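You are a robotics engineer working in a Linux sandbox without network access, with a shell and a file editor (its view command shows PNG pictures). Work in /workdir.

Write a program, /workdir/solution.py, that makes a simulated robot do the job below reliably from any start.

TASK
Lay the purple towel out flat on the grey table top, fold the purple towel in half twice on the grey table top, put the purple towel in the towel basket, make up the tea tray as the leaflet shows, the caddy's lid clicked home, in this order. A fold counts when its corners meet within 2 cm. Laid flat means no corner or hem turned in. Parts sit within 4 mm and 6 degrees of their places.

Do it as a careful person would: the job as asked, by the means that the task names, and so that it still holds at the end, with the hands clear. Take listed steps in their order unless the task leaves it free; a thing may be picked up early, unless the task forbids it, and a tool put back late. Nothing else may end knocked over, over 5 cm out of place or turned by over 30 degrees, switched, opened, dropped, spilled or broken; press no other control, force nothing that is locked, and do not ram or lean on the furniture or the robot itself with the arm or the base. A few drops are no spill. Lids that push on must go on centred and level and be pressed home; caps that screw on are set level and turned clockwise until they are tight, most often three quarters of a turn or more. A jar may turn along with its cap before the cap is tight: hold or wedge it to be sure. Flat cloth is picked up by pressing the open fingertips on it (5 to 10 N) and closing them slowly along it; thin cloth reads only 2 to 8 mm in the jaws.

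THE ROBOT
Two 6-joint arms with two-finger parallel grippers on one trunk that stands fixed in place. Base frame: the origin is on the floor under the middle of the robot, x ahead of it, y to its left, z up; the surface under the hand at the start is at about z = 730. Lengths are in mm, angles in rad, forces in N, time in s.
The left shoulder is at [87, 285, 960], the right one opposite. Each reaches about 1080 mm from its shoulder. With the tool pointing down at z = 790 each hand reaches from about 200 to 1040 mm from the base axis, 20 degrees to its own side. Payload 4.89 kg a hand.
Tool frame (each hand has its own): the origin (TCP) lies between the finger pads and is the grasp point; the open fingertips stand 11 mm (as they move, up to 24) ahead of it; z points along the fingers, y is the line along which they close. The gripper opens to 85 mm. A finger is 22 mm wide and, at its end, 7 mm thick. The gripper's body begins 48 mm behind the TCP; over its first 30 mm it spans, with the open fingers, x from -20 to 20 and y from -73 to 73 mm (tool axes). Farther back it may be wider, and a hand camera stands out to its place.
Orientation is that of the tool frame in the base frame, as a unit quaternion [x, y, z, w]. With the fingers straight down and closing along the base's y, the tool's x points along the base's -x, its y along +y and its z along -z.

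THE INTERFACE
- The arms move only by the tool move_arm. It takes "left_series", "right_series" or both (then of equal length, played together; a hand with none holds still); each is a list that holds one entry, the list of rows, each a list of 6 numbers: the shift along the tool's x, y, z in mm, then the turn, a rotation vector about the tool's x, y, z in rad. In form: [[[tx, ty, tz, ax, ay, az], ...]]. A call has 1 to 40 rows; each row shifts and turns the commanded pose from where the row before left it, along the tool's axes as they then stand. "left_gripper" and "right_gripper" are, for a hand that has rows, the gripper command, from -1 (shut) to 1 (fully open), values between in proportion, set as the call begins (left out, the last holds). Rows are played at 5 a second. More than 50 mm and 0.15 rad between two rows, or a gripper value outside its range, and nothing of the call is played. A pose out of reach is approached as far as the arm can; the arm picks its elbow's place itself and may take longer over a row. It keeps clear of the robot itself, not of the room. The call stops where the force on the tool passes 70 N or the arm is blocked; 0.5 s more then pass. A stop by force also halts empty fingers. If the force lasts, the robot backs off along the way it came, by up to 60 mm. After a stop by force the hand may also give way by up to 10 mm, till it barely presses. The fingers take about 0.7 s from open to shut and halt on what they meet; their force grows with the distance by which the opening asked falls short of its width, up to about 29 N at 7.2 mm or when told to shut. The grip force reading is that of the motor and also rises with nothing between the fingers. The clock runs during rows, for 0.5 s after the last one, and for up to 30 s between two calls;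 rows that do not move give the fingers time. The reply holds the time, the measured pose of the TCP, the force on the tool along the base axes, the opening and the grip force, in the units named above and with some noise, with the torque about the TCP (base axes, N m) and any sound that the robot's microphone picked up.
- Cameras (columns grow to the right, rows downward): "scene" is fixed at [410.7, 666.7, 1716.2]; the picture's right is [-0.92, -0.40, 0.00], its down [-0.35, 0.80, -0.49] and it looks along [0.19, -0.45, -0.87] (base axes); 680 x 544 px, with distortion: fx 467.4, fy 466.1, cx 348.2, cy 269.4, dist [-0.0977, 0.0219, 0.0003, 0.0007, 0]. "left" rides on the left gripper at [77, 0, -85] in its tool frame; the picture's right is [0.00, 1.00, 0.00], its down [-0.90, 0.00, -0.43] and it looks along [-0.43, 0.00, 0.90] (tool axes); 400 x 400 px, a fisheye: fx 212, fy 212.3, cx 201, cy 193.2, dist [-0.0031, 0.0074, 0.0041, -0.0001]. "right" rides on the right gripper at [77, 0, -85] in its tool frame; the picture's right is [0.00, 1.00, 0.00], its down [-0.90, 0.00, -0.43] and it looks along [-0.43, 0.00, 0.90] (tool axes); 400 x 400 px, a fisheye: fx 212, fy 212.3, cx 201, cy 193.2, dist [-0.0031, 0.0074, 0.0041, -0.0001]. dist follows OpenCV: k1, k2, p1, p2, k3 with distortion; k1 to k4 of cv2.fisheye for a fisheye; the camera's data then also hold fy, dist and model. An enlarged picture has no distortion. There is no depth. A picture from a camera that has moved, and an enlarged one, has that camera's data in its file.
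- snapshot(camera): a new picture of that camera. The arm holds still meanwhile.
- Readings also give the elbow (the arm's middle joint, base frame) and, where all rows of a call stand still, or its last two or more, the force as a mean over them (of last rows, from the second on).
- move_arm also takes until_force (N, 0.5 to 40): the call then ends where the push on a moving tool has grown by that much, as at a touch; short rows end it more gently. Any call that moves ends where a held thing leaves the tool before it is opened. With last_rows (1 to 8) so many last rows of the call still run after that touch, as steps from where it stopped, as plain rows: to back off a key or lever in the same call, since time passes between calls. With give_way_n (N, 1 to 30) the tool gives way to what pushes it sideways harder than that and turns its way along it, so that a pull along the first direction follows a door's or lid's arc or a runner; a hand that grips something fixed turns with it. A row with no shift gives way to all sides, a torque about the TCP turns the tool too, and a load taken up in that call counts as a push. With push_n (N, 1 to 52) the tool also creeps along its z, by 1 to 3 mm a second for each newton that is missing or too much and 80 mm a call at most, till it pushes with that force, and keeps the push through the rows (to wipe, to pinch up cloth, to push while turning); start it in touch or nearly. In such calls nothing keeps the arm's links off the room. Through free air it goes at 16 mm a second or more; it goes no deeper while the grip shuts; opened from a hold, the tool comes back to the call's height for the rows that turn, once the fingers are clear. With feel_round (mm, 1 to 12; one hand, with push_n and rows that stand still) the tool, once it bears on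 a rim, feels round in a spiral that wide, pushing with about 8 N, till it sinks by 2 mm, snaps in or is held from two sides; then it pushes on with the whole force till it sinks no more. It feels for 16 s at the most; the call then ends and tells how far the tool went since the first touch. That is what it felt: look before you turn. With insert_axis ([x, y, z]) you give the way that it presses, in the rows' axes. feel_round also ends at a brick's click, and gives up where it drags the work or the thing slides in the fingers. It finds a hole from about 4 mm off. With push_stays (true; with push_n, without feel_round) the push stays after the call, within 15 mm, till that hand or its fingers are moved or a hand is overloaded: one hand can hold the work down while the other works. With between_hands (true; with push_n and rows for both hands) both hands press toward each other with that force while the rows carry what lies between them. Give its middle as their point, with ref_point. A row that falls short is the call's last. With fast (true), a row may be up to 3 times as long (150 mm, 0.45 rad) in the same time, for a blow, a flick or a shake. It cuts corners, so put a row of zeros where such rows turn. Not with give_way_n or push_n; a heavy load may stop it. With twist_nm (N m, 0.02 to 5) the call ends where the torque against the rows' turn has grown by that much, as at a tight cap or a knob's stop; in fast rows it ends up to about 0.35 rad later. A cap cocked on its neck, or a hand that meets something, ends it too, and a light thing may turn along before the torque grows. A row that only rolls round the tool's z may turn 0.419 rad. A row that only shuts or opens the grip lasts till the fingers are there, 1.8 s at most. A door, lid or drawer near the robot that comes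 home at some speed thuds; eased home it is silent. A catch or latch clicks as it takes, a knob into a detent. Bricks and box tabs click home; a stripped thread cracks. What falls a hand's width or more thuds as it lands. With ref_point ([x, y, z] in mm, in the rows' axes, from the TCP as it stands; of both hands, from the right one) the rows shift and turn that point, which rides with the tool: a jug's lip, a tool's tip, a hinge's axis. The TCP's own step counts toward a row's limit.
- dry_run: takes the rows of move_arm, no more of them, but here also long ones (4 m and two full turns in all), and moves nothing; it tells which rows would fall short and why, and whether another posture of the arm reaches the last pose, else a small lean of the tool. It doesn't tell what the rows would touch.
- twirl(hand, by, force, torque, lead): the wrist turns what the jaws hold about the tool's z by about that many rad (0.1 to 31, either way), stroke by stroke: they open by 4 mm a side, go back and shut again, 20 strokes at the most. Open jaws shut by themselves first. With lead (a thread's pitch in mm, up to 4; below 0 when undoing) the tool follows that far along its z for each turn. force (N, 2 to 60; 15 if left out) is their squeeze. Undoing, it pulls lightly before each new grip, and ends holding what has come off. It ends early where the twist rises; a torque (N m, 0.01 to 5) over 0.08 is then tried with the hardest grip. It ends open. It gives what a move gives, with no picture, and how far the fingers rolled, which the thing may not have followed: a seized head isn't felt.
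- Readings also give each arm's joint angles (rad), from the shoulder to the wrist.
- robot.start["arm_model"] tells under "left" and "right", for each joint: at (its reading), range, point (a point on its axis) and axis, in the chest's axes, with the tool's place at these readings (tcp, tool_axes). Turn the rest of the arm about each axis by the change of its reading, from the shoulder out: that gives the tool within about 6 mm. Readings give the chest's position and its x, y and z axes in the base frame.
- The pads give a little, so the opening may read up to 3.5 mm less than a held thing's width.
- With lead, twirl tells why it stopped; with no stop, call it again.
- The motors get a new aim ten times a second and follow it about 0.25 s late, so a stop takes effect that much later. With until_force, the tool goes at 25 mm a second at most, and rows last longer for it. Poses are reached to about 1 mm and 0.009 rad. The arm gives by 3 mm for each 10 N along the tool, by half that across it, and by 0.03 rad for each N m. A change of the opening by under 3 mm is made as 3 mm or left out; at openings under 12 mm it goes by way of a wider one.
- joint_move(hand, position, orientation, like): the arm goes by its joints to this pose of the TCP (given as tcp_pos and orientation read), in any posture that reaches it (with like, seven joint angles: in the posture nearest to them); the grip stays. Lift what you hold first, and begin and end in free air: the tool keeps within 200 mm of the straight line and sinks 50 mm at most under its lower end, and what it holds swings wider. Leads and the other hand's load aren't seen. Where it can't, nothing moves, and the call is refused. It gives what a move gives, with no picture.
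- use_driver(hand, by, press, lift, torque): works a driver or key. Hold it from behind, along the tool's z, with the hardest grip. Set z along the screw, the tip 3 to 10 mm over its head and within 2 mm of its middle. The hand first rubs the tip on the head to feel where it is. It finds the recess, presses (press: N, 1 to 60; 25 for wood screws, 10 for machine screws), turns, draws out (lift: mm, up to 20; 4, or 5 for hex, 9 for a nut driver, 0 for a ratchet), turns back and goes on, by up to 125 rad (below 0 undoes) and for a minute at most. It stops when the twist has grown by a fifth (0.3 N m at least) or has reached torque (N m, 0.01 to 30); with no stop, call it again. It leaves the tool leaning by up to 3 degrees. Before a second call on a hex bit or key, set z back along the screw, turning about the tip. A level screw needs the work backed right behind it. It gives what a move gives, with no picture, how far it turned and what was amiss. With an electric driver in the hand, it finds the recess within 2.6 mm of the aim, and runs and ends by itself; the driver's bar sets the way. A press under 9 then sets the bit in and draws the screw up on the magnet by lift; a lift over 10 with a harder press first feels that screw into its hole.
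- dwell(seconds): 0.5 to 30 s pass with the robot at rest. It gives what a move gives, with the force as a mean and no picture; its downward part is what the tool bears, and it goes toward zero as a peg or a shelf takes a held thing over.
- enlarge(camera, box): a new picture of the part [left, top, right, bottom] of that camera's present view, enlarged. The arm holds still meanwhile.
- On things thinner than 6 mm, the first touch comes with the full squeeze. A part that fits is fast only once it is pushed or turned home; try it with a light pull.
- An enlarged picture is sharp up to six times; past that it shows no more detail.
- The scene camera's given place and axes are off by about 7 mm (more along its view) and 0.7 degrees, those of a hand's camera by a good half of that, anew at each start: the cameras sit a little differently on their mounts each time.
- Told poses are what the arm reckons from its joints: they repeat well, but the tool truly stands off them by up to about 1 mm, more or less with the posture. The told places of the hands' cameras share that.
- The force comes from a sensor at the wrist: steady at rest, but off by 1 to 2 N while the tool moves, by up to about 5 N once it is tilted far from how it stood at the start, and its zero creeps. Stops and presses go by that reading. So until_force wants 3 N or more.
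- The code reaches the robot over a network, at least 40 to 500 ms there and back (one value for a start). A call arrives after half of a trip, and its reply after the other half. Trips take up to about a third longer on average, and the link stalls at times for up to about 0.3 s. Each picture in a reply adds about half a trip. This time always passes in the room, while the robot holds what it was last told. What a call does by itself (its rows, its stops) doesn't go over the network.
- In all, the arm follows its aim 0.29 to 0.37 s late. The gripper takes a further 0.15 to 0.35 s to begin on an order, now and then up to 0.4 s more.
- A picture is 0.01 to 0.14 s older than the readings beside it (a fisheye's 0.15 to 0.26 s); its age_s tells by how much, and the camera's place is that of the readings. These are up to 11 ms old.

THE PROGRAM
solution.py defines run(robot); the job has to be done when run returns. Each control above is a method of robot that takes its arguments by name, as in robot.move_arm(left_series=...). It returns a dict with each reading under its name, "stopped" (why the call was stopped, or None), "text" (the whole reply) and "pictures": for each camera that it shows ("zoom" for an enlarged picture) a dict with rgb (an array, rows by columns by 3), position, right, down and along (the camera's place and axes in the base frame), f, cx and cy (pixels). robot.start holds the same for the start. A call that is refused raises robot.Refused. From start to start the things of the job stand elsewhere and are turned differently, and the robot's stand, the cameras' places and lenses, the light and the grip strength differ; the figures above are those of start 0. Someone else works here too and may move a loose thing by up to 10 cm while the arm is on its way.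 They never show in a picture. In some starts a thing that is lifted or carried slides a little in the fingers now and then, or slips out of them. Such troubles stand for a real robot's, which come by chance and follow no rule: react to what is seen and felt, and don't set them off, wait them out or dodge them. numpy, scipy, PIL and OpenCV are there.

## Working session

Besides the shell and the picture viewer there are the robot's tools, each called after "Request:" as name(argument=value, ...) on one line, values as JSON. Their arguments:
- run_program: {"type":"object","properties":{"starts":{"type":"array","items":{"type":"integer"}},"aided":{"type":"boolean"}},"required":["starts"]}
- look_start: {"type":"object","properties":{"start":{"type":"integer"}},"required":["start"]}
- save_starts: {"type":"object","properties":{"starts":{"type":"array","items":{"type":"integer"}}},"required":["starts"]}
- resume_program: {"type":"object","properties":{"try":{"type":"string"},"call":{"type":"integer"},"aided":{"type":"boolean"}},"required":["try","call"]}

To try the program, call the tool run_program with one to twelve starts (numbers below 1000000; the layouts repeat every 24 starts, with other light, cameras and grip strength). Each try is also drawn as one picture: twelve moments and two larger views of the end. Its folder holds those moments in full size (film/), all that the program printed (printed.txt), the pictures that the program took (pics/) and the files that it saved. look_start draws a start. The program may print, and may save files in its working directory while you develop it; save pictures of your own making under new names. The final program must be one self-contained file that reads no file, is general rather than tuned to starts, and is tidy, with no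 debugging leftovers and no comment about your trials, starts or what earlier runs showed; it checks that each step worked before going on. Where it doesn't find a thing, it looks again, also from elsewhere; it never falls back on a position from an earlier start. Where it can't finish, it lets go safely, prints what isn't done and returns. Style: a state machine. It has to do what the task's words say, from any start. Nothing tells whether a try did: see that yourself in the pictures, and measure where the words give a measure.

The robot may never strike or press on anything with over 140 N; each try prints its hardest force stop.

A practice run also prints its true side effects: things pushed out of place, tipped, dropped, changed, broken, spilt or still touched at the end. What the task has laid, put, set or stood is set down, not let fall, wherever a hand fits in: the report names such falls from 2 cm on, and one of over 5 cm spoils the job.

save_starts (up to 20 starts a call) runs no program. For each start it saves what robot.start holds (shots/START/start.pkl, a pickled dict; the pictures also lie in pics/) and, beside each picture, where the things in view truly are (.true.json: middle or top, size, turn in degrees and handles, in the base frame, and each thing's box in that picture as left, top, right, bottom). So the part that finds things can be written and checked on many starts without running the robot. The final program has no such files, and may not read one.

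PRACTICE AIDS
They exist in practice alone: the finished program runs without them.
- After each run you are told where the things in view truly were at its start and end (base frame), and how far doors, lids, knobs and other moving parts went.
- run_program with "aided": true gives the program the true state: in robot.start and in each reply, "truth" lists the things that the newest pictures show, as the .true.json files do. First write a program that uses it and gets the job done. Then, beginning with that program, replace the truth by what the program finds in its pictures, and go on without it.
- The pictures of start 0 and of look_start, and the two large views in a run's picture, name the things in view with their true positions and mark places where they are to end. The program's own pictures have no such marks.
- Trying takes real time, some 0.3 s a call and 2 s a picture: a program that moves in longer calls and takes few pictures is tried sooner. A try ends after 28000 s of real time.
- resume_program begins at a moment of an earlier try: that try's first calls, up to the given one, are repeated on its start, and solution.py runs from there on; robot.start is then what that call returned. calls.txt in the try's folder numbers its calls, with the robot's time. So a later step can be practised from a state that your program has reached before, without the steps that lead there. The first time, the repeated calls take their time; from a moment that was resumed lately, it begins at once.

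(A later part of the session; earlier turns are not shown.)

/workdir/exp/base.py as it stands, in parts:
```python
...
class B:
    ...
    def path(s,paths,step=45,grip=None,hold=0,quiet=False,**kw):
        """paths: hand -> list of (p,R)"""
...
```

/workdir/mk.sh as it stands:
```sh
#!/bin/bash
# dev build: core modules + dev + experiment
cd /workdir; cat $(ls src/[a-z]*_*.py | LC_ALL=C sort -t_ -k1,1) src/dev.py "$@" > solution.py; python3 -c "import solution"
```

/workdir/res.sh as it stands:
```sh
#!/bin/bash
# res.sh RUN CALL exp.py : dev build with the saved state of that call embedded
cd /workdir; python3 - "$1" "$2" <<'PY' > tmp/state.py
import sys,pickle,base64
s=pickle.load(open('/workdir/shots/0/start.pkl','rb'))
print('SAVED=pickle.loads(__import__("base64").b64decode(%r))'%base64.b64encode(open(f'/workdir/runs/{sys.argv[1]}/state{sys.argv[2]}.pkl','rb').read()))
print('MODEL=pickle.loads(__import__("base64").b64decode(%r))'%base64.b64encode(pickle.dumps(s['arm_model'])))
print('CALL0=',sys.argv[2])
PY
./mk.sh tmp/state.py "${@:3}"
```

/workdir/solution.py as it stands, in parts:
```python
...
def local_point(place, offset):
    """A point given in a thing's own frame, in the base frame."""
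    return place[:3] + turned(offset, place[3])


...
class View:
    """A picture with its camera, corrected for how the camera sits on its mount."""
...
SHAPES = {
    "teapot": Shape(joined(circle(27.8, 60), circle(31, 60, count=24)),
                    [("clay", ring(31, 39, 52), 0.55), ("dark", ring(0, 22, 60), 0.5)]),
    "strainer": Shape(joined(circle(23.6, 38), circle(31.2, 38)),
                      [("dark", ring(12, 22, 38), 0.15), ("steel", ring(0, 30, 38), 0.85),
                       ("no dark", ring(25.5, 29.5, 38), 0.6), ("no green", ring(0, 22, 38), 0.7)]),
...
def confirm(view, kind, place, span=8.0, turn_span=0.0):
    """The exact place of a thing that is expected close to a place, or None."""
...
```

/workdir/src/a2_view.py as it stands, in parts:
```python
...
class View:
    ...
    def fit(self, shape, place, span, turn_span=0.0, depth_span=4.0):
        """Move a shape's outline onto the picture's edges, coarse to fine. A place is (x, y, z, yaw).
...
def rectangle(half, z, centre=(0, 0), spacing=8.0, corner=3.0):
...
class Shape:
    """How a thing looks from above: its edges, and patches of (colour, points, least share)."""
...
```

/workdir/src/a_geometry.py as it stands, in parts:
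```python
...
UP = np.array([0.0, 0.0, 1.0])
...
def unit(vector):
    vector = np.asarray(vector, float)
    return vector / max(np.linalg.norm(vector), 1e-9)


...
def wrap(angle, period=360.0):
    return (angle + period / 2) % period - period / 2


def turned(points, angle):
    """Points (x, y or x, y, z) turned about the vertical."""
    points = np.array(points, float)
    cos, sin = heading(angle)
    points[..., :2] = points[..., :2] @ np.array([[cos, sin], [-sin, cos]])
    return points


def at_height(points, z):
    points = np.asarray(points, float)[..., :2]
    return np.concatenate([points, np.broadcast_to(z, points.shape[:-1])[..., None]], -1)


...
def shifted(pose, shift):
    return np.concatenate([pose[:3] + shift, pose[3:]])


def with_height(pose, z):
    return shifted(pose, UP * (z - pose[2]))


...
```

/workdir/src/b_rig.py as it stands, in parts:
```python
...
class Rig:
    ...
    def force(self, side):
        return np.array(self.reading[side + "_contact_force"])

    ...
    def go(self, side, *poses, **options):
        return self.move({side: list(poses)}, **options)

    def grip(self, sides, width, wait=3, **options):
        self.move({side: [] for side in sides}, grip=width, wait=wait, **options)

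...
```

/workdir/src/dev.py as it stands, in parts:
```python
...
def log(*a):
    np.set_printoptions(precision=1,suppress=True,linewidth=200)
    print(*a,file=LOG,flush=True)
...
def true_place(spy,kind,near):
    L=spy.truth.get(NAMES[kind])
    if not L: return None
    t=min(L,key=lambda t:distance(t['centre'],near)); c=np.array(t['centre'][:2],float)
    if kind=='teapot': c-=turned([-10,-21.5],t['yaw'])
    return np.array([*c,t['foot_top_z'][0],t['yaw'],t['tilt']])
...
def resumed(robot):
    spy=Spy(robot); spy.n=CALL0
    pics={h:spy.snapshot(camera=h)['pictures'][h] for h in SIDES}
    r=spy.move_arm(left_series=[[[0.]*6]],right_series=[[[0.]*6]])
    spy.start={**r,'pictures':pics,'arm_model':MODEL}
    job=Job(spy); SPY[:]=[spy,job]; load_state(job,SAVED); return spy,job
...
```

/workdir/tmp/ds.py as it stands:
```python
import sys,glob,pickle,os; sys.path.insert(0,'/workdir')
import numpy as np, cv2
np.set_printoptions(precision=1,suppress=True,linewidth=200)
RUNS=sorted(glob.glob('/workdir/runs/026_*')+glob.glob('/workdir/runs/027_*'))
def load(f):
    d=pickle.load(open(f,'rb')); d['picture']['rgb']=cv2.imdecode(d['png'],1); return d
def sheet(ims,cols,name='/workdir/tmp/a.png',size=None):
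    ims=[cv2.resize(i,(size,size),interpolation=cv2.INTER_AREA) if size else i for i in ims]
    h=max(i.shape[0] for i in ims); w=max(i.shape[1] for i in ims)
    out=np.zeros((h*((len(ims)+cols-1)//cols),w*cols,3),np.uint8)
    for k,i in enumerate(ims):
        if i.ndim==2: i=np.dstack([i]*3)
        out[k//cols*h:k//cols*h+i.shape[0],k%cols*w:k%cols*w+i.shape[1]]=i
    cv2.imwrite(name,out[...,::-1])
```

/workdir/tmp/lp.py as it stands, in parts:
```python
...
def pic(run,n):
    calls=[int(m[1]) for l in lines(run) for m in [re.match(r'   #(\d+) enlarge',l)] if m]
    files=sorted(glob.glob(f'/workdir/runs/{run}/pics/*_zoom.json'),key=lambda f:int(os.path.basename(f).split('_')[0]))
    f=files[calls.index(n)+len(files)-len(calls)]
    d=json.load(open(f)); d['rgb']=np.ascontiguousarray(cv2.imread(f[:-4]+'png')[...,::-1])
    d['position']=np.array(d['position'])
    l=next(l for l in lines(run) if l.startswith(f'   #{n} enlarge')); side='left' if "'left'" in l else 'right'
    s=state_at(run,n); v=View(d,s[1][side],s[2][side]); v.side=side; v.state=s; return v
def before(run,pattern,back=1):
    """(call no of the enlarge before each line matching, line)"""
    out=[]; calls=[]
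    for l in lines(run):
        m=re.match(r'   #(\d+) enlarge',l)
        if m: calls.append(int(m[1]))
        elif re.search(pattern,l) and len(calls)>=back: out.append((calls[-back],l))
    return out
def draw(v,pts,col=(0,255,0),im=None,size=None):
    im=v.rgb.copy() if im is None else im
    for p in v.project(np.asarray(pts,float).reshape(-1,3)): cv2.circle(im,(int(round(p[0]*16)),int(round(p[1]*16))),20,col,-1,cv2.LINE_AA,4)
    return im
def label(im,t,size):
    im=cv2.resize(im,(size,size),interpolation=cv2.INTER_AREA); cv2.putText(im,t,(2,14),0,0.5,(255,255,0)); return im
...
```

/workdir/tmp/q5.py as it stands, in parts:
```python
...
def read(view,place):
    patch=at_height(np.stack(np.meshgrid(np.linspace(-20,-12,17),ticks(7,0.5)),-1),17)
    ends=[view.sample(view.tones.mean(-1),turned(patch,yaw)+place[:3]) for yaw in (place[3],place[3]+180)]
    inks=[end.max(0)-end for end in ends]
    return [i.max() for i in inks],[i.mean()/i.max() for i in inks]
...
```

View /workdir/tmp/a.png

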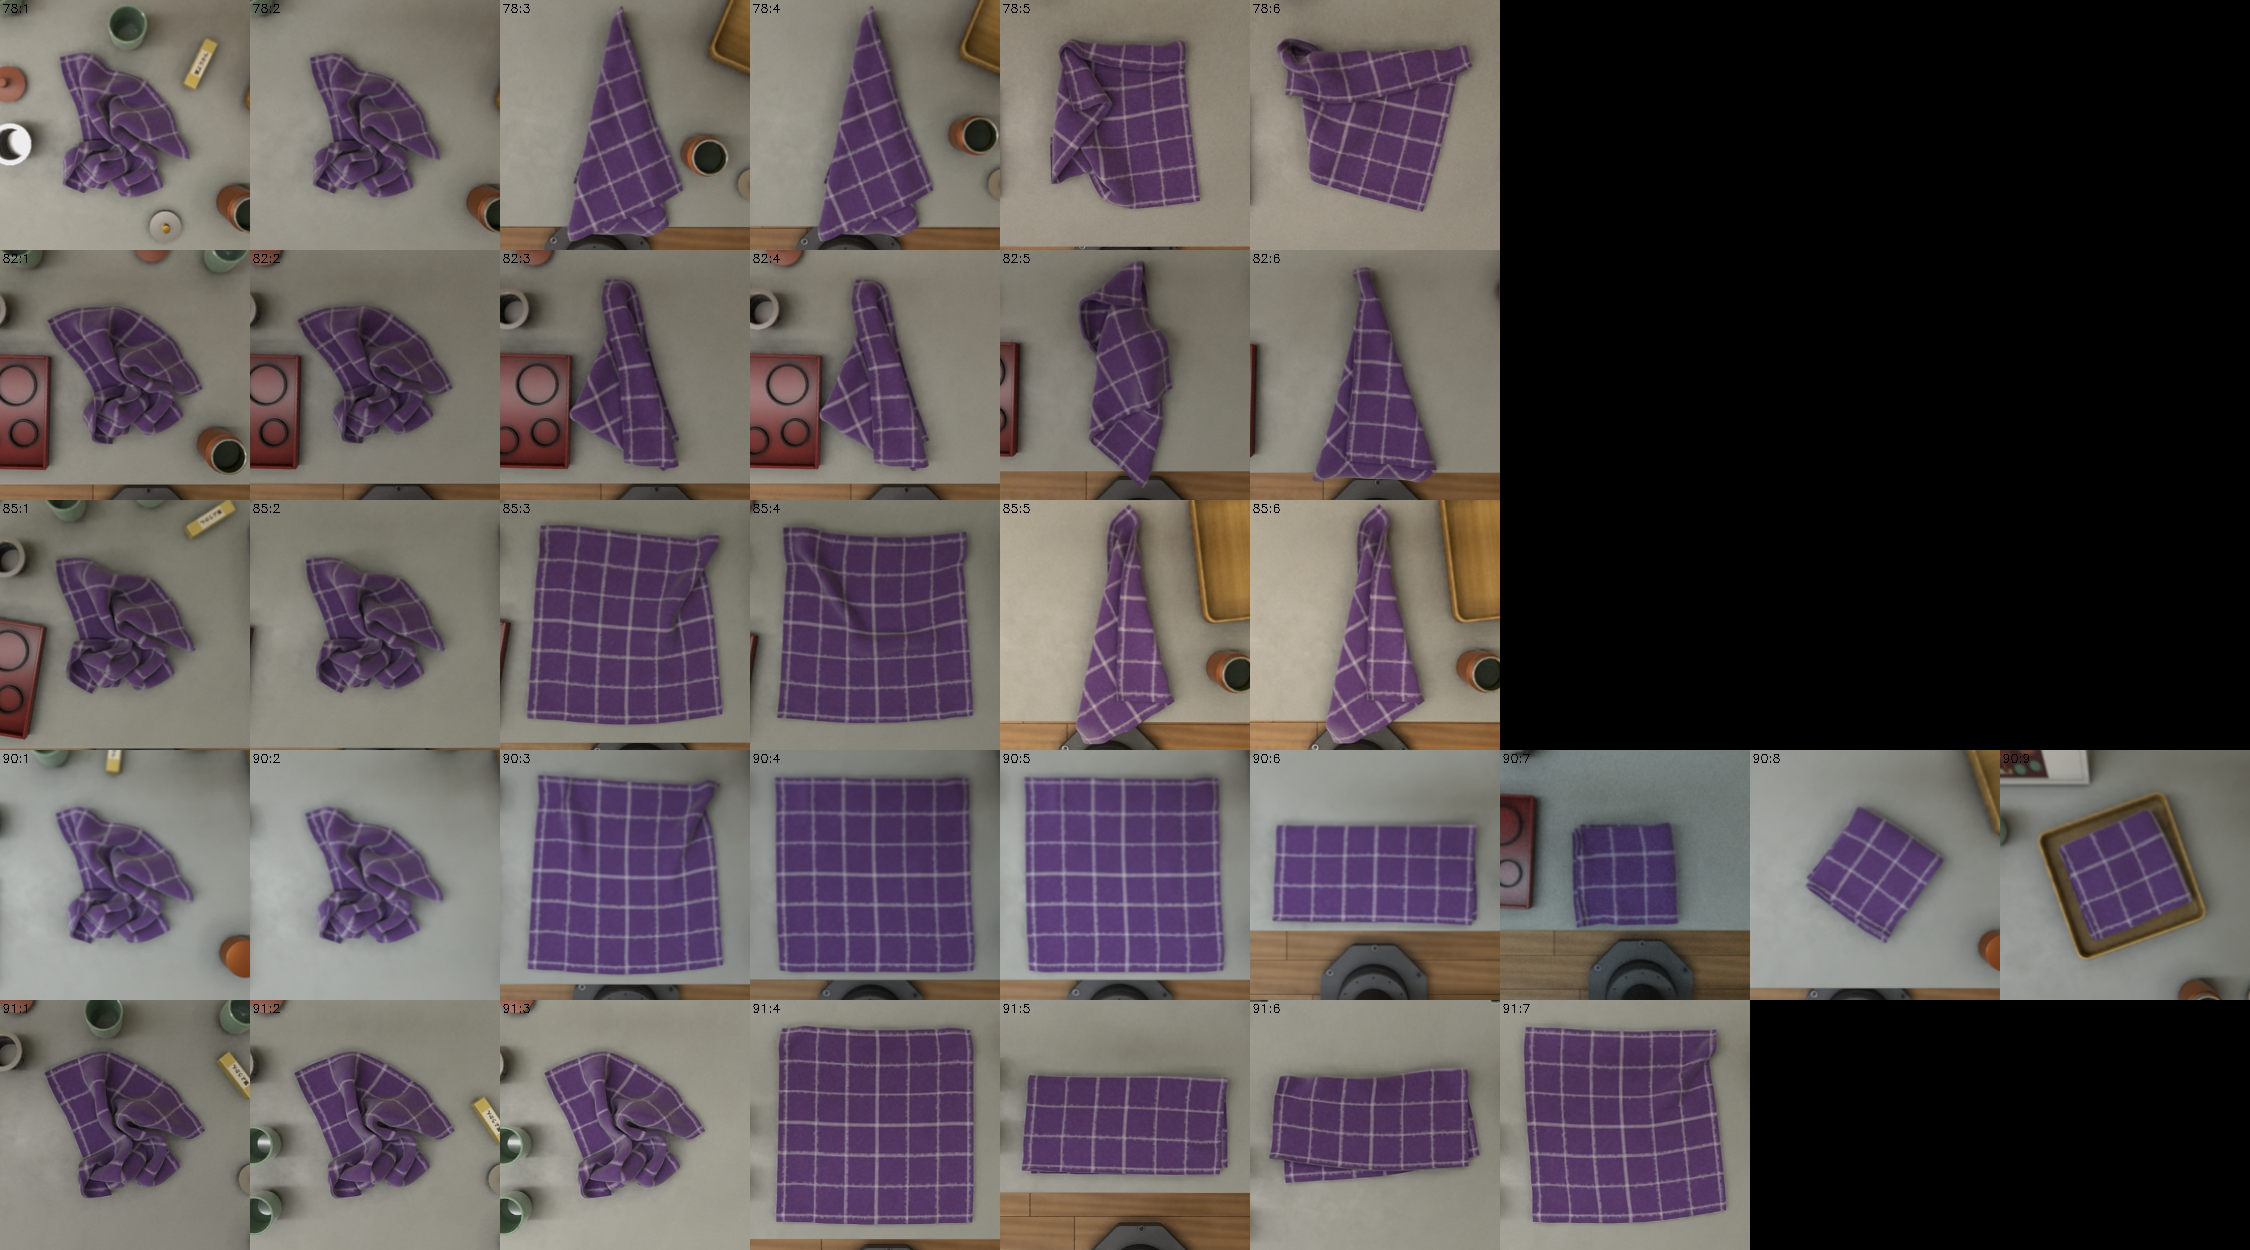

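```bash
cd /workdir/tmp; cat > so.py <<'E'
from lp import *
ims=[]
for run,pat,k in [('050_start97','socket large',1),('050_start104','socket large',2),('050_start117','socket large',0),('050_start98','socket small',0),('050_start97','place for the outer lid',0),('050_start119','socket inner lid',0)]:
    c=before(run,pat)[k][0]; v=pic(run,c); ims.append(label(v.rgb,f'{run[4:]} {c} cam z {v.position[2]:.0f}',440))
cv2.imwrite('a.png',np.vstack([np.hstack(ims[:3]),np.hstack(ims[3:])])[...,::-1])
E
python3 so.py
```

```text
(no output)
```

View /workdir/tmp/a.png

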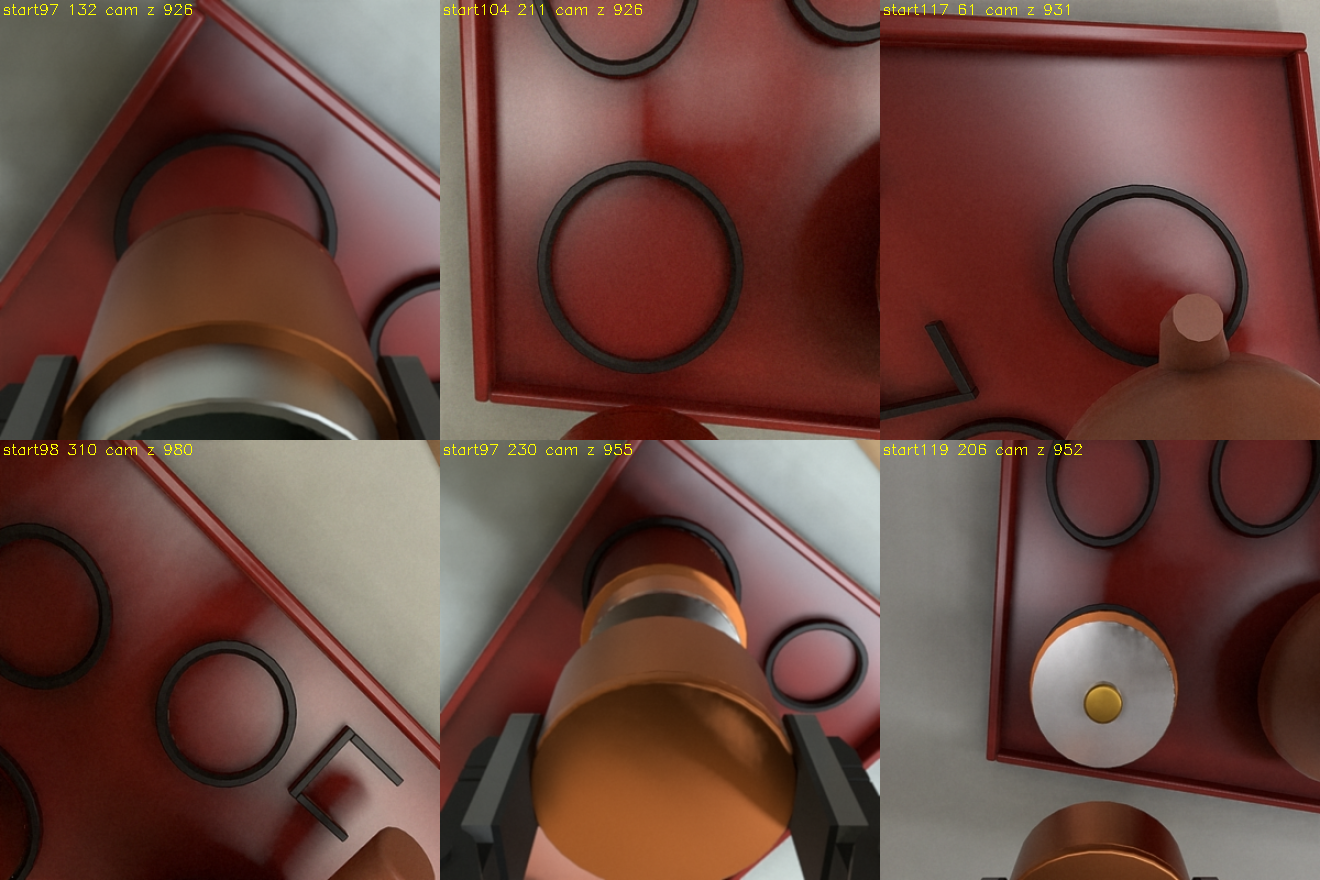

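```bash
cd /workdir/tmp; ls ../runs/050_start104/ | grep -v -E "state|part" ; cat ds.py | head -30; grep -n -A12 "seat caddy" ../runs/050_start104/log.txt | head -16 | cut -c1-150; python3 -c "
import json,glob
print(open('../runs/050_start104/pics/002_zoom.json').read()[:600])"
```

```text
calls.txt
film
film.png
log.txt
pics
printed.txt
solution.py
import sys,glob,pickle,os; sys.path.insert(0,'/workdir')
import numpy as np, cv2
np.set_printoptions(precision=1,suppress=True,linewidth=200)
RUNS=sorted(glob.glob('/workdir/runs/026_*')+glob.glob('/workdir/runs/027_*'))
def load(f):
    d=pickle.load(open(f,'rb')); d['picture']['rgb']=cv2.imdecode(d['png'],1); return d
def sheet(ims,cols,name='/workdir/tmp/a.png',size=None):
    ims=[cv2.resize(i,(size,size),interpolation=cv2.INTER_AREA) if size else i for i in ims]
    h=max(i.shape[0] for i in ims); w=max(i.shape[1] for i in ims)
    out=np.zeros((h*((len(ims)+cols-1)//cols),w*cols,3),np.uint8)
    for k,i in enumerate(ims):
        if i.ndim==2: i=np.dstack([i]*3)
        out[k//cols*h:k//cols*h+i.shape[0],k%cols*w:k%cols*w+i.shape[1]]=i
    cv2.imwrite(name,out[...,::-1])
259:  * seat caddy [ 648.1 -152.8  730.     0. ] left [ 648.1 -152.8  778.4  330.     0.     0. ] [746.6 319.1 738.   30. ]
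260-   #203 412.5 l [647.9, -153.2, 893.6, -30.0, 0.0, -0.1] F[0.5, 0.6, 0.0] w80.0 g0.1 j5   
261-   #204 enlarge {'camera': 'left', 'box': [140, 108, 262, 230]}
262-   #205 414.5 l [647.2, -150.0, 833.5, -30.0, 0.0, -0.1] F[0.0, -0.8, 0.0] w80.0 g0.0 j5   
263-   #206 enlarge {'camera': 'left', 'box': [123, 114, 279, 270]}
264-   #207 417.8 l [647.0, -150.5, 778.8, -30.0, 0.0, -0.1] F[-0.5, -0.2, 0.4] w80.0 g0.1 j5 {'until_force': 6}  
265-   #208 420.0 l [647.0, -150.7, 779.0, -30.0, 0.0, -0.1] F[-0.7, -0.5, 3.0] w57.1 g38.8 j5   
266-   #209 421.2 l [646.8, -150.1, 798.6, -30.0, 0.0, -0.1] F[0.1, 0.4, -1.8] w57.1 g39.2 j5   
267-  * way [20, 41, 60, 72, 73, 73, 73, 73, 73, 73, 73, 73, 73, 61, 43, 20, 23, 35, 35, 35, 48, 60]
268-   #210 427.3 l [801.4, 319.1, 838.4, 0.0, 0.1, 0.1] F[0.1, -0.7, -1.3] w57.1 g39.4 j-3   
269-   #211 enlarge {'camera': 'left', 'box': [130, 53, 272, 195]}
270-  * socket large ring [ 1.5 -0.3]
271-   #212 428.8 l [747.5, 318.5, 839.0, -0.0, 0.2, 0.1] F[0.3, -0.7, -1.7] w57.1 g39.3 j-3   
--
317:  * seat caddy [ 647.3 -150.2  730.     0. ] left [ 647.3 -150.2  778.4  330.     0.     0. ] [746.6 319.1 738.   30. ]
318-   #247 483.5 l [647.5, -150.2, 892.7, -29.9, -0.3, -0.1] F[-0.1, 0.1, -0.7] w80.4 g0.0 j5   Traceback (most recent call last):
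  File "<string>", line 3, in <module>
    print(open('../runs/050_start104/pics/002_zoom.json').read()[:600])
          ~~~~^^^^^^^^^^^^^^^^^^^^^^^^^^^^^^^^^^^^^^^^^^^
FileNotFoundError: [Errno 2] No such file or directory: '../runs/050_start104/pics/002_zoom.json'
```

Request:
save_starts(starts=[97,98,100,103,104,112,117,119])

```text
shots/97: start.pkl, pics/000_scene.true.json, pics/000_right.true.json, pics/000_left.true.json
shots/98: start.pkl, pics/000_scene.true.json, pics/000_right.true.json, pics/000_left.true.json
shots/100: start.pkl, pics/000_scene.true.json, pics/000_right.true.json, pics/000_left.true.json
shots/103: start.pkl, pics/000_scene.true.json, pics/000_right.true.json, pics/000_left.true.json
shots/104: start.pkl, pics/000_scene.true.json, pics/000_right.true.json, pics/000_left.true.json
shots/112: start.pkl, pics/000_scene.true.json, pics/000_right.true.json, pics/000_left.true.json
shots/117: start.pkl, pics/000_scene.true.json, pics/000_right.true.json, pics/000_left.true.json
shots/119: start.pkl, pics/000_scene.true.json, pics/000_right.true.json, pics/000_left.true.json
```

```bash
cd /workdir; cat > exp/p2.py <<'E'
def run(robot):
    spy,job=resumed(robot); rig=job.rig; side='right'
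    pose=shifted(rig.pose(side),-UP*24.4); pose=shifted(pose,turned((-3.7,-0.4,0),pose[3]))
    def st(): 
        p=rig.pose(side); return (turned(p[:3]-pose[:3],-pose[3]).round(1).tolist(),(p[3:]-pose[3:]).round(1).tolist())
    def truth():
        spy.snapshot(camera=side); log('   TRUE',true_place(spy,'caddy',pose),true_place(spy,'tray',pose),rig.pose(side)[:3])
    for mode,off in [('b',(2,0)),('b',(0,2.5)),('b',(-3,0)),('b',(2.3,-2.3)),('a',(2,0)),('a',(0,2.5)),('a',(-3,0)),('a',(2.3,-2.3))]:
        p=shifted(pose,turned((*off,0),pose[3]))
        rig.go(side,shifted(p,UP*8),speed=60,wait=4); F0=rig.force(side)
        if mode=='b':
            goal=rig.pose(side)
            for k in range(5):
                rig.go(side,goal,wait=6,push_n=5,speed=10)
                F=rig.force(side)-F0
                log('STEP',mode,off,k,st(),turned(F,-pose[3]))
                if rig.pose(side)[2]-pose[2]<1.5: break
                goal=shifted(rig.pose(side),at_height(unit(F[:2]),0.)*1.0)
        else:
            rig.grip([side],0,wait=15,push_n=5,give_way_n=1)
            log('STEP',mode,off,st(),turned(rig.force(side)-F0,-pose[3]))
        truth()
        rig.go(side,with_height(rig.pose(side),pose[2]+9),speed=40)
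E
./res.sh 050_start97 134 exp/p2.py
```

```text
(no output)
```

Request:
resume_program(try="050_start97", call=134, aided=true)

```text
start 97: the program ran to its end; ended at 328 s after 42 calls; force stops 0; side effects: chaki caddy is still touched; picture: runs/053_start97/film.png
truly, at the start (base frame, mm): purple towel middle [680.0, -80.0, 749.0], its own corners [[588.0, -34.0, 733.0], [633.0, -139.0, 733.0], [658.0, -202.0, 738.0], [801.0, 30.0, 738.0]], 34% lying open; grey table top top [858.0, -80.0, 730.0], turned -90.0 degrees; chaki basket top [764.0, -460.0, 734.0], turned -91.0 degrees; lacquer tea tray middle [635.0, 355.0, 740.0], turned -172.0 degrees; clay teapot middle [926.0, 285.0, 762.0], turned 130.0 degrees; tea strainer middle [738.0, 75.0, 749.0], turned -173.0 degrees; clay teapot lid middle [863.0, 0.0, 744.0], turned 35.0 degrees; copper caddy middle [607.0, -211.0, 762.0], turned 167.0 degrees; inner caddy lid middle [725.0, -278.0, 739.0], turned -132.0 degrees; celadon cup middle [649.0, 92.0, 758.0], turned -55.0 degrees; celadon cup middle [551.0, -82.0, 758.0], turned 67.0 degrees; wrapped sweet middle [816.0, -175.0, 738.0], turned -12.0 degrees; outer caddy lid middle [561.0, -444.0, 745.0], turned -115.0 degrees; towel basket middle [764.0, -460.0, 744.0], turned -91.0 degrees
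truly, at the end (base frame, mm): purple towel middle [680.0, -80.0, 749.0], its own corners [[588.0, -34.0, 733.0], [633.0, -139.0, 733.0], [658.0, -202.0, 738.0], [801.0, 30.0, 738.0]], 34% lying open; grey table top top [858.0, -80.0, 730.0], turned -90.0 degrees; chaki basket top [764.0, -460.0, 734.0], turned -91.0 degrees; lacquer tea tray middle [636.0, 353.0, 740.0], turned -172.0 degrees; clay teapot middle [691.0, 359.0, 770.0], turned -174.0 degrees; tea strainer middle [682.0, 337.0, 781.0], turned -126.0 degrees; clay teapot lid middle [682.0, 336.0, 807.0], turned 55.0 degrees; copper caddy middle [577.0, 303.0, 777.0], turned -163.0 degrees; inner caddy lid middle [725.0, -278.0, 739.0], turned -132.0 degrees; celadon cup middle [649.0, 92.0, 758.0], turned -55.0 degrees; celadon cup middle [551.0, -82.0, 758.0], turned 67.0 degrees; wrapped sweet middle [816.0, -175.0, 738.0], turned -12.0 degrees; outer caddy lid middle [561.0, -444.0, 745.0], turned -115.0 degrees
```

```bash
cd /workdir; d=$(ls -d runs/052*); grep -E "STEP|TRUE|Trace|Error" $d/log.txt
```

```text
ls: cannot access 'runs/052*': No such file or directory
grep: /log.txt: No such file or directory
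```

```bash
cd /workdir; d=$(ls -d runs/053*); grep -E "STEP|TRUE|Trace|Error" $d/log.txt
```

```text
STEP b (2, 0) 0 ([1.9, 0.5, 4.0], [-0.0, 0.1, -0.1]) [-2.2  0.2  4.1]
STEP b (2, 0) 1 ([1.4, 0.7, -0.1], [0.0, 0.1, -0.0]) [-1.  -0.   6.8]
   TRUE [ 577.  304.  738. -163.    0.] [ 636.  353.  730. -172.    0.] [576.5 304.5 786.4]
STEP b (0, 2.5) 0 ([0.4, 1.7, -0.1], [0.0, 0.1, -0.0]) [-1.6 -0.6  5. ]
   TRUE [ 575.  304.  738. -163.    0.] [ 636.  353.  730. -172.    0.] [575.1 304.5 786.4]
STEP b (-3, 0) 0 ([-2.2, 0.2, 5.1], [-0.0, 0.3, 0.1]) [1.7 1.7 3.1]
STEP b (-3, 0) 1 ([-1.3, 0.6, 4.2], [-0.0, 0.2, -0.1]) [ 1.8 -0.6  3.5]
STEP b (-3, 0) 2 ([-0.8, 0.7, 0.2], [0.0, 0.4, -0.0]) [ 1.8 -0.6 -0.2]
   TRUE [ 575.  302.  738. -163.    0.] [ 636.  353.  730. -172.    0.] [574.9 302.9 786.7]
STEP b (2.3, -2.3) 0 ([1.4, -3.6, 6.1], [-0.0, -0.3, -0.1]) [-1.9  0.4  5.8]
STEP b (2.3, -2.3) 1 ([1.1, -3.6, 6.0], [0.1, -0.2, -0.3]) [1.1 0.2 5.6]
STEP b (2.3, -2.3) 2 ([1.2, -3.5, 6.1], [0.1, -0.2, -0.2]) [0.9 0.1 3.7]
STEP b (2.3, -2.3) 3 ([2.4, -3.2, 5.9], [-0.0, -0.3, -0.1]) [-1.5  0.2  4. ]
STEP b (2.3, -2.3) 4 ([2.1, -3.1, 5.8], [0.1, -0.2, -0.2]) [0.6 0.1 5. ]
   TRUE [ 580.  301.  744. -163.    0.] [ 636.  353.  730. -172.    0.] [579.7 302.3 792.3]
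STEP a (2, 0) ([0.2, 0.3, 0.1], [0.1, -0.1, -0.1]) [1.  0.4 5. ]
   TRUE [ 576.  303.  738. -163.    0.] [ 636.  353.  730. -172.    0.] [575.9 303.3 786.6]
STEP a (0, 2.5) ([-0.0, 1.7, 0.1], [0.1, -0.2, -0.4]) [-0.3 -0.3  3.7]
   TRUE [ 575.  303.  738. -163.    0.] [ 636.  353.  730. -172.    0.] [574.7 304.2 786.6]
STEP a (-3, 0) ([-1.3, 0.2, 4.2], [0.1, -0.2, -0.3]) [ 0.8 -0.1  4.6]
   TRUE [ 575.  301.  740. -163.    4.] [ 636.  353.  730. -172.    0.] [574.9 302.2 790.7]
STEP a (2.3, -2.3) ([1.3, -0.7, 0.6], [-0.4, 0.5, 0.7]) [-1.8 -1.1  3.6]
   TRUE [ 577.  303.  738. -163.    2.] [ 636.  353.  730. -172.    0.] [577.4 303.4 787.1]
```

```bash
cd /workdir/tmp; cat > tr1.py <<'E'
from lp import *
import solution as S
data=[]
for run in sorted(os.path.basename(r) for r in glob.glob('/workdir/runs/050_*')):
    L=before(run,'^PART',2); seen=set()
    for c,l in L:
        kind=l.split(' true')[0][5:]; key=(kind,sum(k[0]==kind for k in seen) if kind=='cup' else 0)
        if key in seen or key[1]>1: continue
        seen.add(key)
        v=pic(run,c); err=np.array(re.search(r'tray err \[(.*)\]',l)[1].split(),float)
        tray=v.state[0]['tray']; got=confirm(v,'tray',tray,12,3)
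        if got is None: print('none',run,c); continue
        true=got.copy(); true[:2]=np.round(got[:2]+err)
        data.append(dict(run=run,c=c,kind=kind,picture=v.picture,mount=v.state[1][v.side],grey=v.grey,true=true,tray=tray,got=got))
pickle.dump(data,open('tr.pkl','wb')); print(len(data))
ims=[]
for d in data[::max(1,len(data)//6)][:5]+[data[-1]]:
    v=View(d['picture'],d['mount'],d['grey']); ims.append(label(draw(v,local_point(d['true'],SHAPES['tray'].outline[0])),f"{d['run']} {d['c']} {np.round(d['true'][:2]-d['got'][:2],1)}",640))
sheet(ims,3)
E
python3 tr1.py
```

```text
46
```

View /workdir/tmp/a.png

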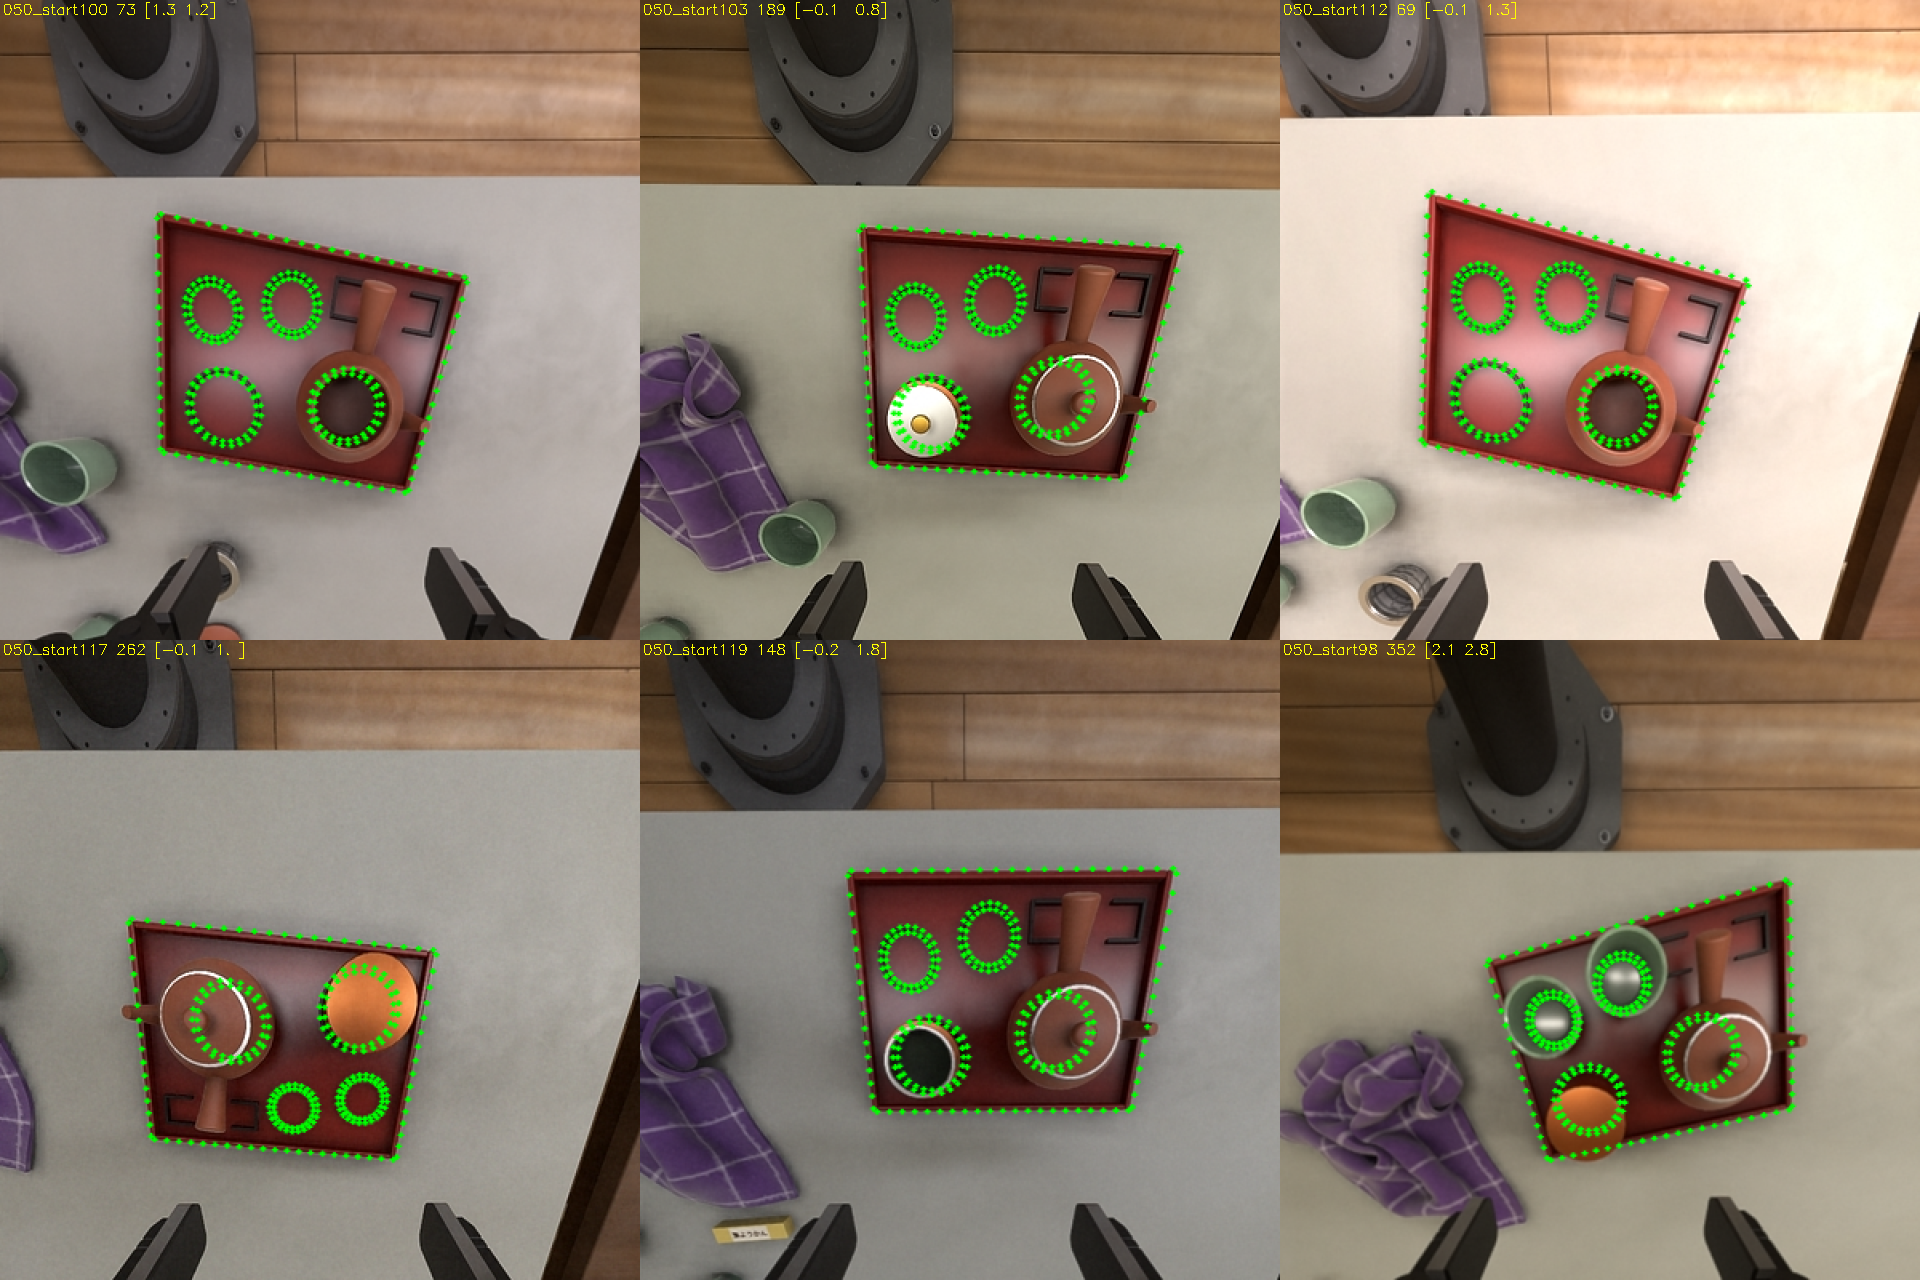

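```bash
cd /workdir/tmp; cat > tr2.py <<'E'
from lp import *
data=pickle.load(open('tr.pkl','rb'))
V=[View(d['picture'],d['mount'],d['grey']) for d in data]
def test(name,shape,ds,span=12):
    E=[];D=[];S=[];Y=[]
    for d,v in zip(data,V):
        p,s,dep=v.fit(shape,d['tray'],span,3,ds); E.append(d['true'][:2]-p[:2]); D.append(dep); S.append(s); Y.append(wrap(p[3]-d['got'][3]))
    E=np.array(E); print(name,'mean',E.mean(0).round(2),'sd',E.std(0).round(2),'max',np.linalg.norm(E,axis=1).max().round(2),'depth',np.mean(D).round(1),np.std(D).round(1),'score',np.min(S).round(2),'yaw',np.std(Y).round(2))
np.set_printoptions(precision=2)
test('old',SHAPES['tray'],4)
for half,z in (((120,90),20),((119.5,89.5),19)):
  for signed in (True,False):
    for ds in (0,4):
        test(f'rim {half} {signed} {ds}',Shape(rectangle(np.array(half),z,spacing=5),[],signed=signed),ds)
E
python3 tr2.py
```

```text
old mean [0.41 1.21] sd [1.06 0.94] max 4.75 depth 3.4 2.3 score 0.24 yaw 0.0
rim (120, 90) True 0 mean [0.21 0.79] sd [0.77 0.62] max 2.12 depth 0.0 0.0 score 0.56 yaw 0.22
rim (120, 90) True 4 mean [0.21 2.77] sd [1.94 0.82] max 5.35 depth 6.1 1.6 score 0.6 yaw 0.29
rim (120, 90) False 0 mean [0.22 0.75] sd [0.76 0.6 ] max 2.12 depth 0.0 0.0 score 0.51 yaw 0.23
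rim (120, 90) False 4 mean [0.2  2.76] sd [1.81 0.85] max 5.35 depth 6.2 1.5 score 0.5 yaw 0.26
rim (119.5, 89.5) True 0 mean [0.4  1.82] sd [0.78 0.79] max 3.22 depth 0.0 0.0 score 0.58 yaw 0.26
rim (119.5, 89.5) True 4 mean [0.18 1.59] sd [2.2  1.45] max 5.07 depth 5.7 2.4 score 0.6 yaw 0.28
rim (119.5, 89.5) False 0 mean [0.41 1.73] sd [0.77 0.78] max 3.07 depth 0.0 0.0 score 0.49 yaw 0.28
rim (119.5, 89.5) False 4 mean [0.07 1.82] sd [2.3  1.45] max 5.07 depth 6.2 1.4 score 0.5 yaw 0.24
```

```bash
cd /workdir/tmp; cat >> tr2.py <<'E'
E
python3 - <<'E'
import re
s=open('/workdir/tmp/tr2.py').read().split("test('old'")[0]
s+='''
for dz in (18,20,22):
  for dh in (0,-1,-1.5,-2,-2.5):
    test(f'z{dz} dh{dh}',Shape(rectangle(np.array([120.,90])+dh,dz,spacing=5),[],signed=True),0,6)
'''
open('/workdir/tmp/tr3.py','w').write(s)
E
python3 tr3.py
```

```text
z18 dh0 mean [0.37 1.6 ] sd [0.78 0.72] max 3.06 depth 0.0 0.0 score 0.58 yaw 0.25
z18 dh-1 mean [-0.05  2.65] sd [1.56 0.82] max 4.35 depth 0.0 0.0 score 0.59 yaw 0.28
z18 dh-1.5 mean [0.   2.55] sd [2.18 1.2 ] max 4.76 depth 0.0 0.0 score 0.6 yaw 0.27
z18 dh-2 mean [-0.53  1.61] sd [2.28 2.02] max 5.1 depth 0.0 0.0 score 0.61 yaw 0.28
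z18 dh-2.5 mean [-0.53  0.9 ] sd [2.12 1.65] max 4.83 depth 0.0 0.0 score 0.6 yaw 0.25
z20 dh0 mean [0.2  0.79] sd [0.77 0.63] max 2.12 depth 0.0 0.0 score 0.56 yaw 0.23
z20 dh-1 mean [0.45 2.01] sd [0.79 0.78] max 3.28 depth 0.0 0.0 score 0.58 yaw 0.26
z20 dh-1.5 mean [0.04 2.48] sd [1.39 0.86] max 4.29 depth 0.0 0.0 score 0.55 yaw 0.29
z20 dh-2 mean [0.2  2.66] sd [2.04 0.95] max 4.73 depth 0.0 0.0 score 0.6 yaw 0.27
z20 dh-2.5 mean [-0.49  2.33] sd [2.23 1.5 ] max 5.09 depth 0.0 0.0 score 0.61 yaw 0.26
z22 dh0 mean [-0.04  0.86] sd [0.73 1.76] max 6.93 depth 0.0 0.0 score 0.52 yaw 0.23
z22 dh-1 mean [0.26 0.92] sd [0.79 0.7 ] max 2.51 depth 0.0 0.0 score 0.57 yaw 0.23
z22 dh-1.5 mean [0.35 1.38] sd [0.8  0.86] max 3.28 depth 0.0 0.0 score 0.57 yaw 0.25
z22 dh-2 mean [0.38 2.31] sd [1.   0.67] max 3.83 depth 0.0 0.0 score 0.56 yaw 0.27
z22 dh-2.5 mean [0.27 2.6 ] sd [1.75 0.84] max 4.35 depth 0.0 0.0 score 0.6 yaw 0.28
```

```bash
cd /workdir/tmp; python3 - <<'E'
s=open('/workdir/tmp/tr2.py').read().split("test('old'")[0]
s+='''
for v in V: v.tones=np.dstack([(v.tones[...,1]-v.tones[...,0])*0.5]*3)
for dz in (18,20):
  for dh in (1,0.5,0,-0.5):
    test(f'z{dz} dh{dh}',Shape(rectangle(np.array([120.,90])+dh,dz,spacing=5),[],signed=True),0,12)
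test('depth',Shape(rectangle(np.array([120.,90]),20,spacing=5),[],signed=True),4,12)
'''
open('/workdir/tmp/tr3.py','w').write(s)
E
python3 tr3.py
```

```text
z18 dh1 mean [-0.05  0.57] sd [0.79 0.6 ] max 1.99 depth 0.0 0.0 score 0.35 yaw 0.23
z18 dh0.5 mean [0.19 0.65] sd [0.79 0.59] max 2.18 depth 0.0 0.0 score 0.37 yaw 0.23
z18 dh0 mean [0.4  0.83] sd [0.82 0.62] max 2.3 depth 0.0 0.0 score 0.38 yaw 0.22
z18 dh-0.5 mean [0.57 1.15] sd [0.86 0.75] max 2.65 depth 0.0 0.0 score 0.38 yaw 0.24
z20 dh1 mean [-0.63  0.38] sd [0.78 0.66] max 2.17 depth 0.0 0.0 score 0.29 yaw 0.23
z20 dh0.5 mean [-0.19  0.53] sd [0.75 0.63] max 1.8 depth 0.0 0.0 score 0.33 yaw 0.22
z20 dh0 mean [0.08 0.61] sd [0.77 0.62] max 1.93 depth 0.0 0.0 score 0.36 yaw 0.23
z20 dh-0.5 mean [0.3  0.72] sd [0.78 0.62] max 2.22 depth 0.0 0.0 score 0.38 yaw 0.23
depth mean [0.5  1.48] sd [1.02 1.23] max 4.93 depth 3.5 1.8 score 0.4 yaw 0.24
```

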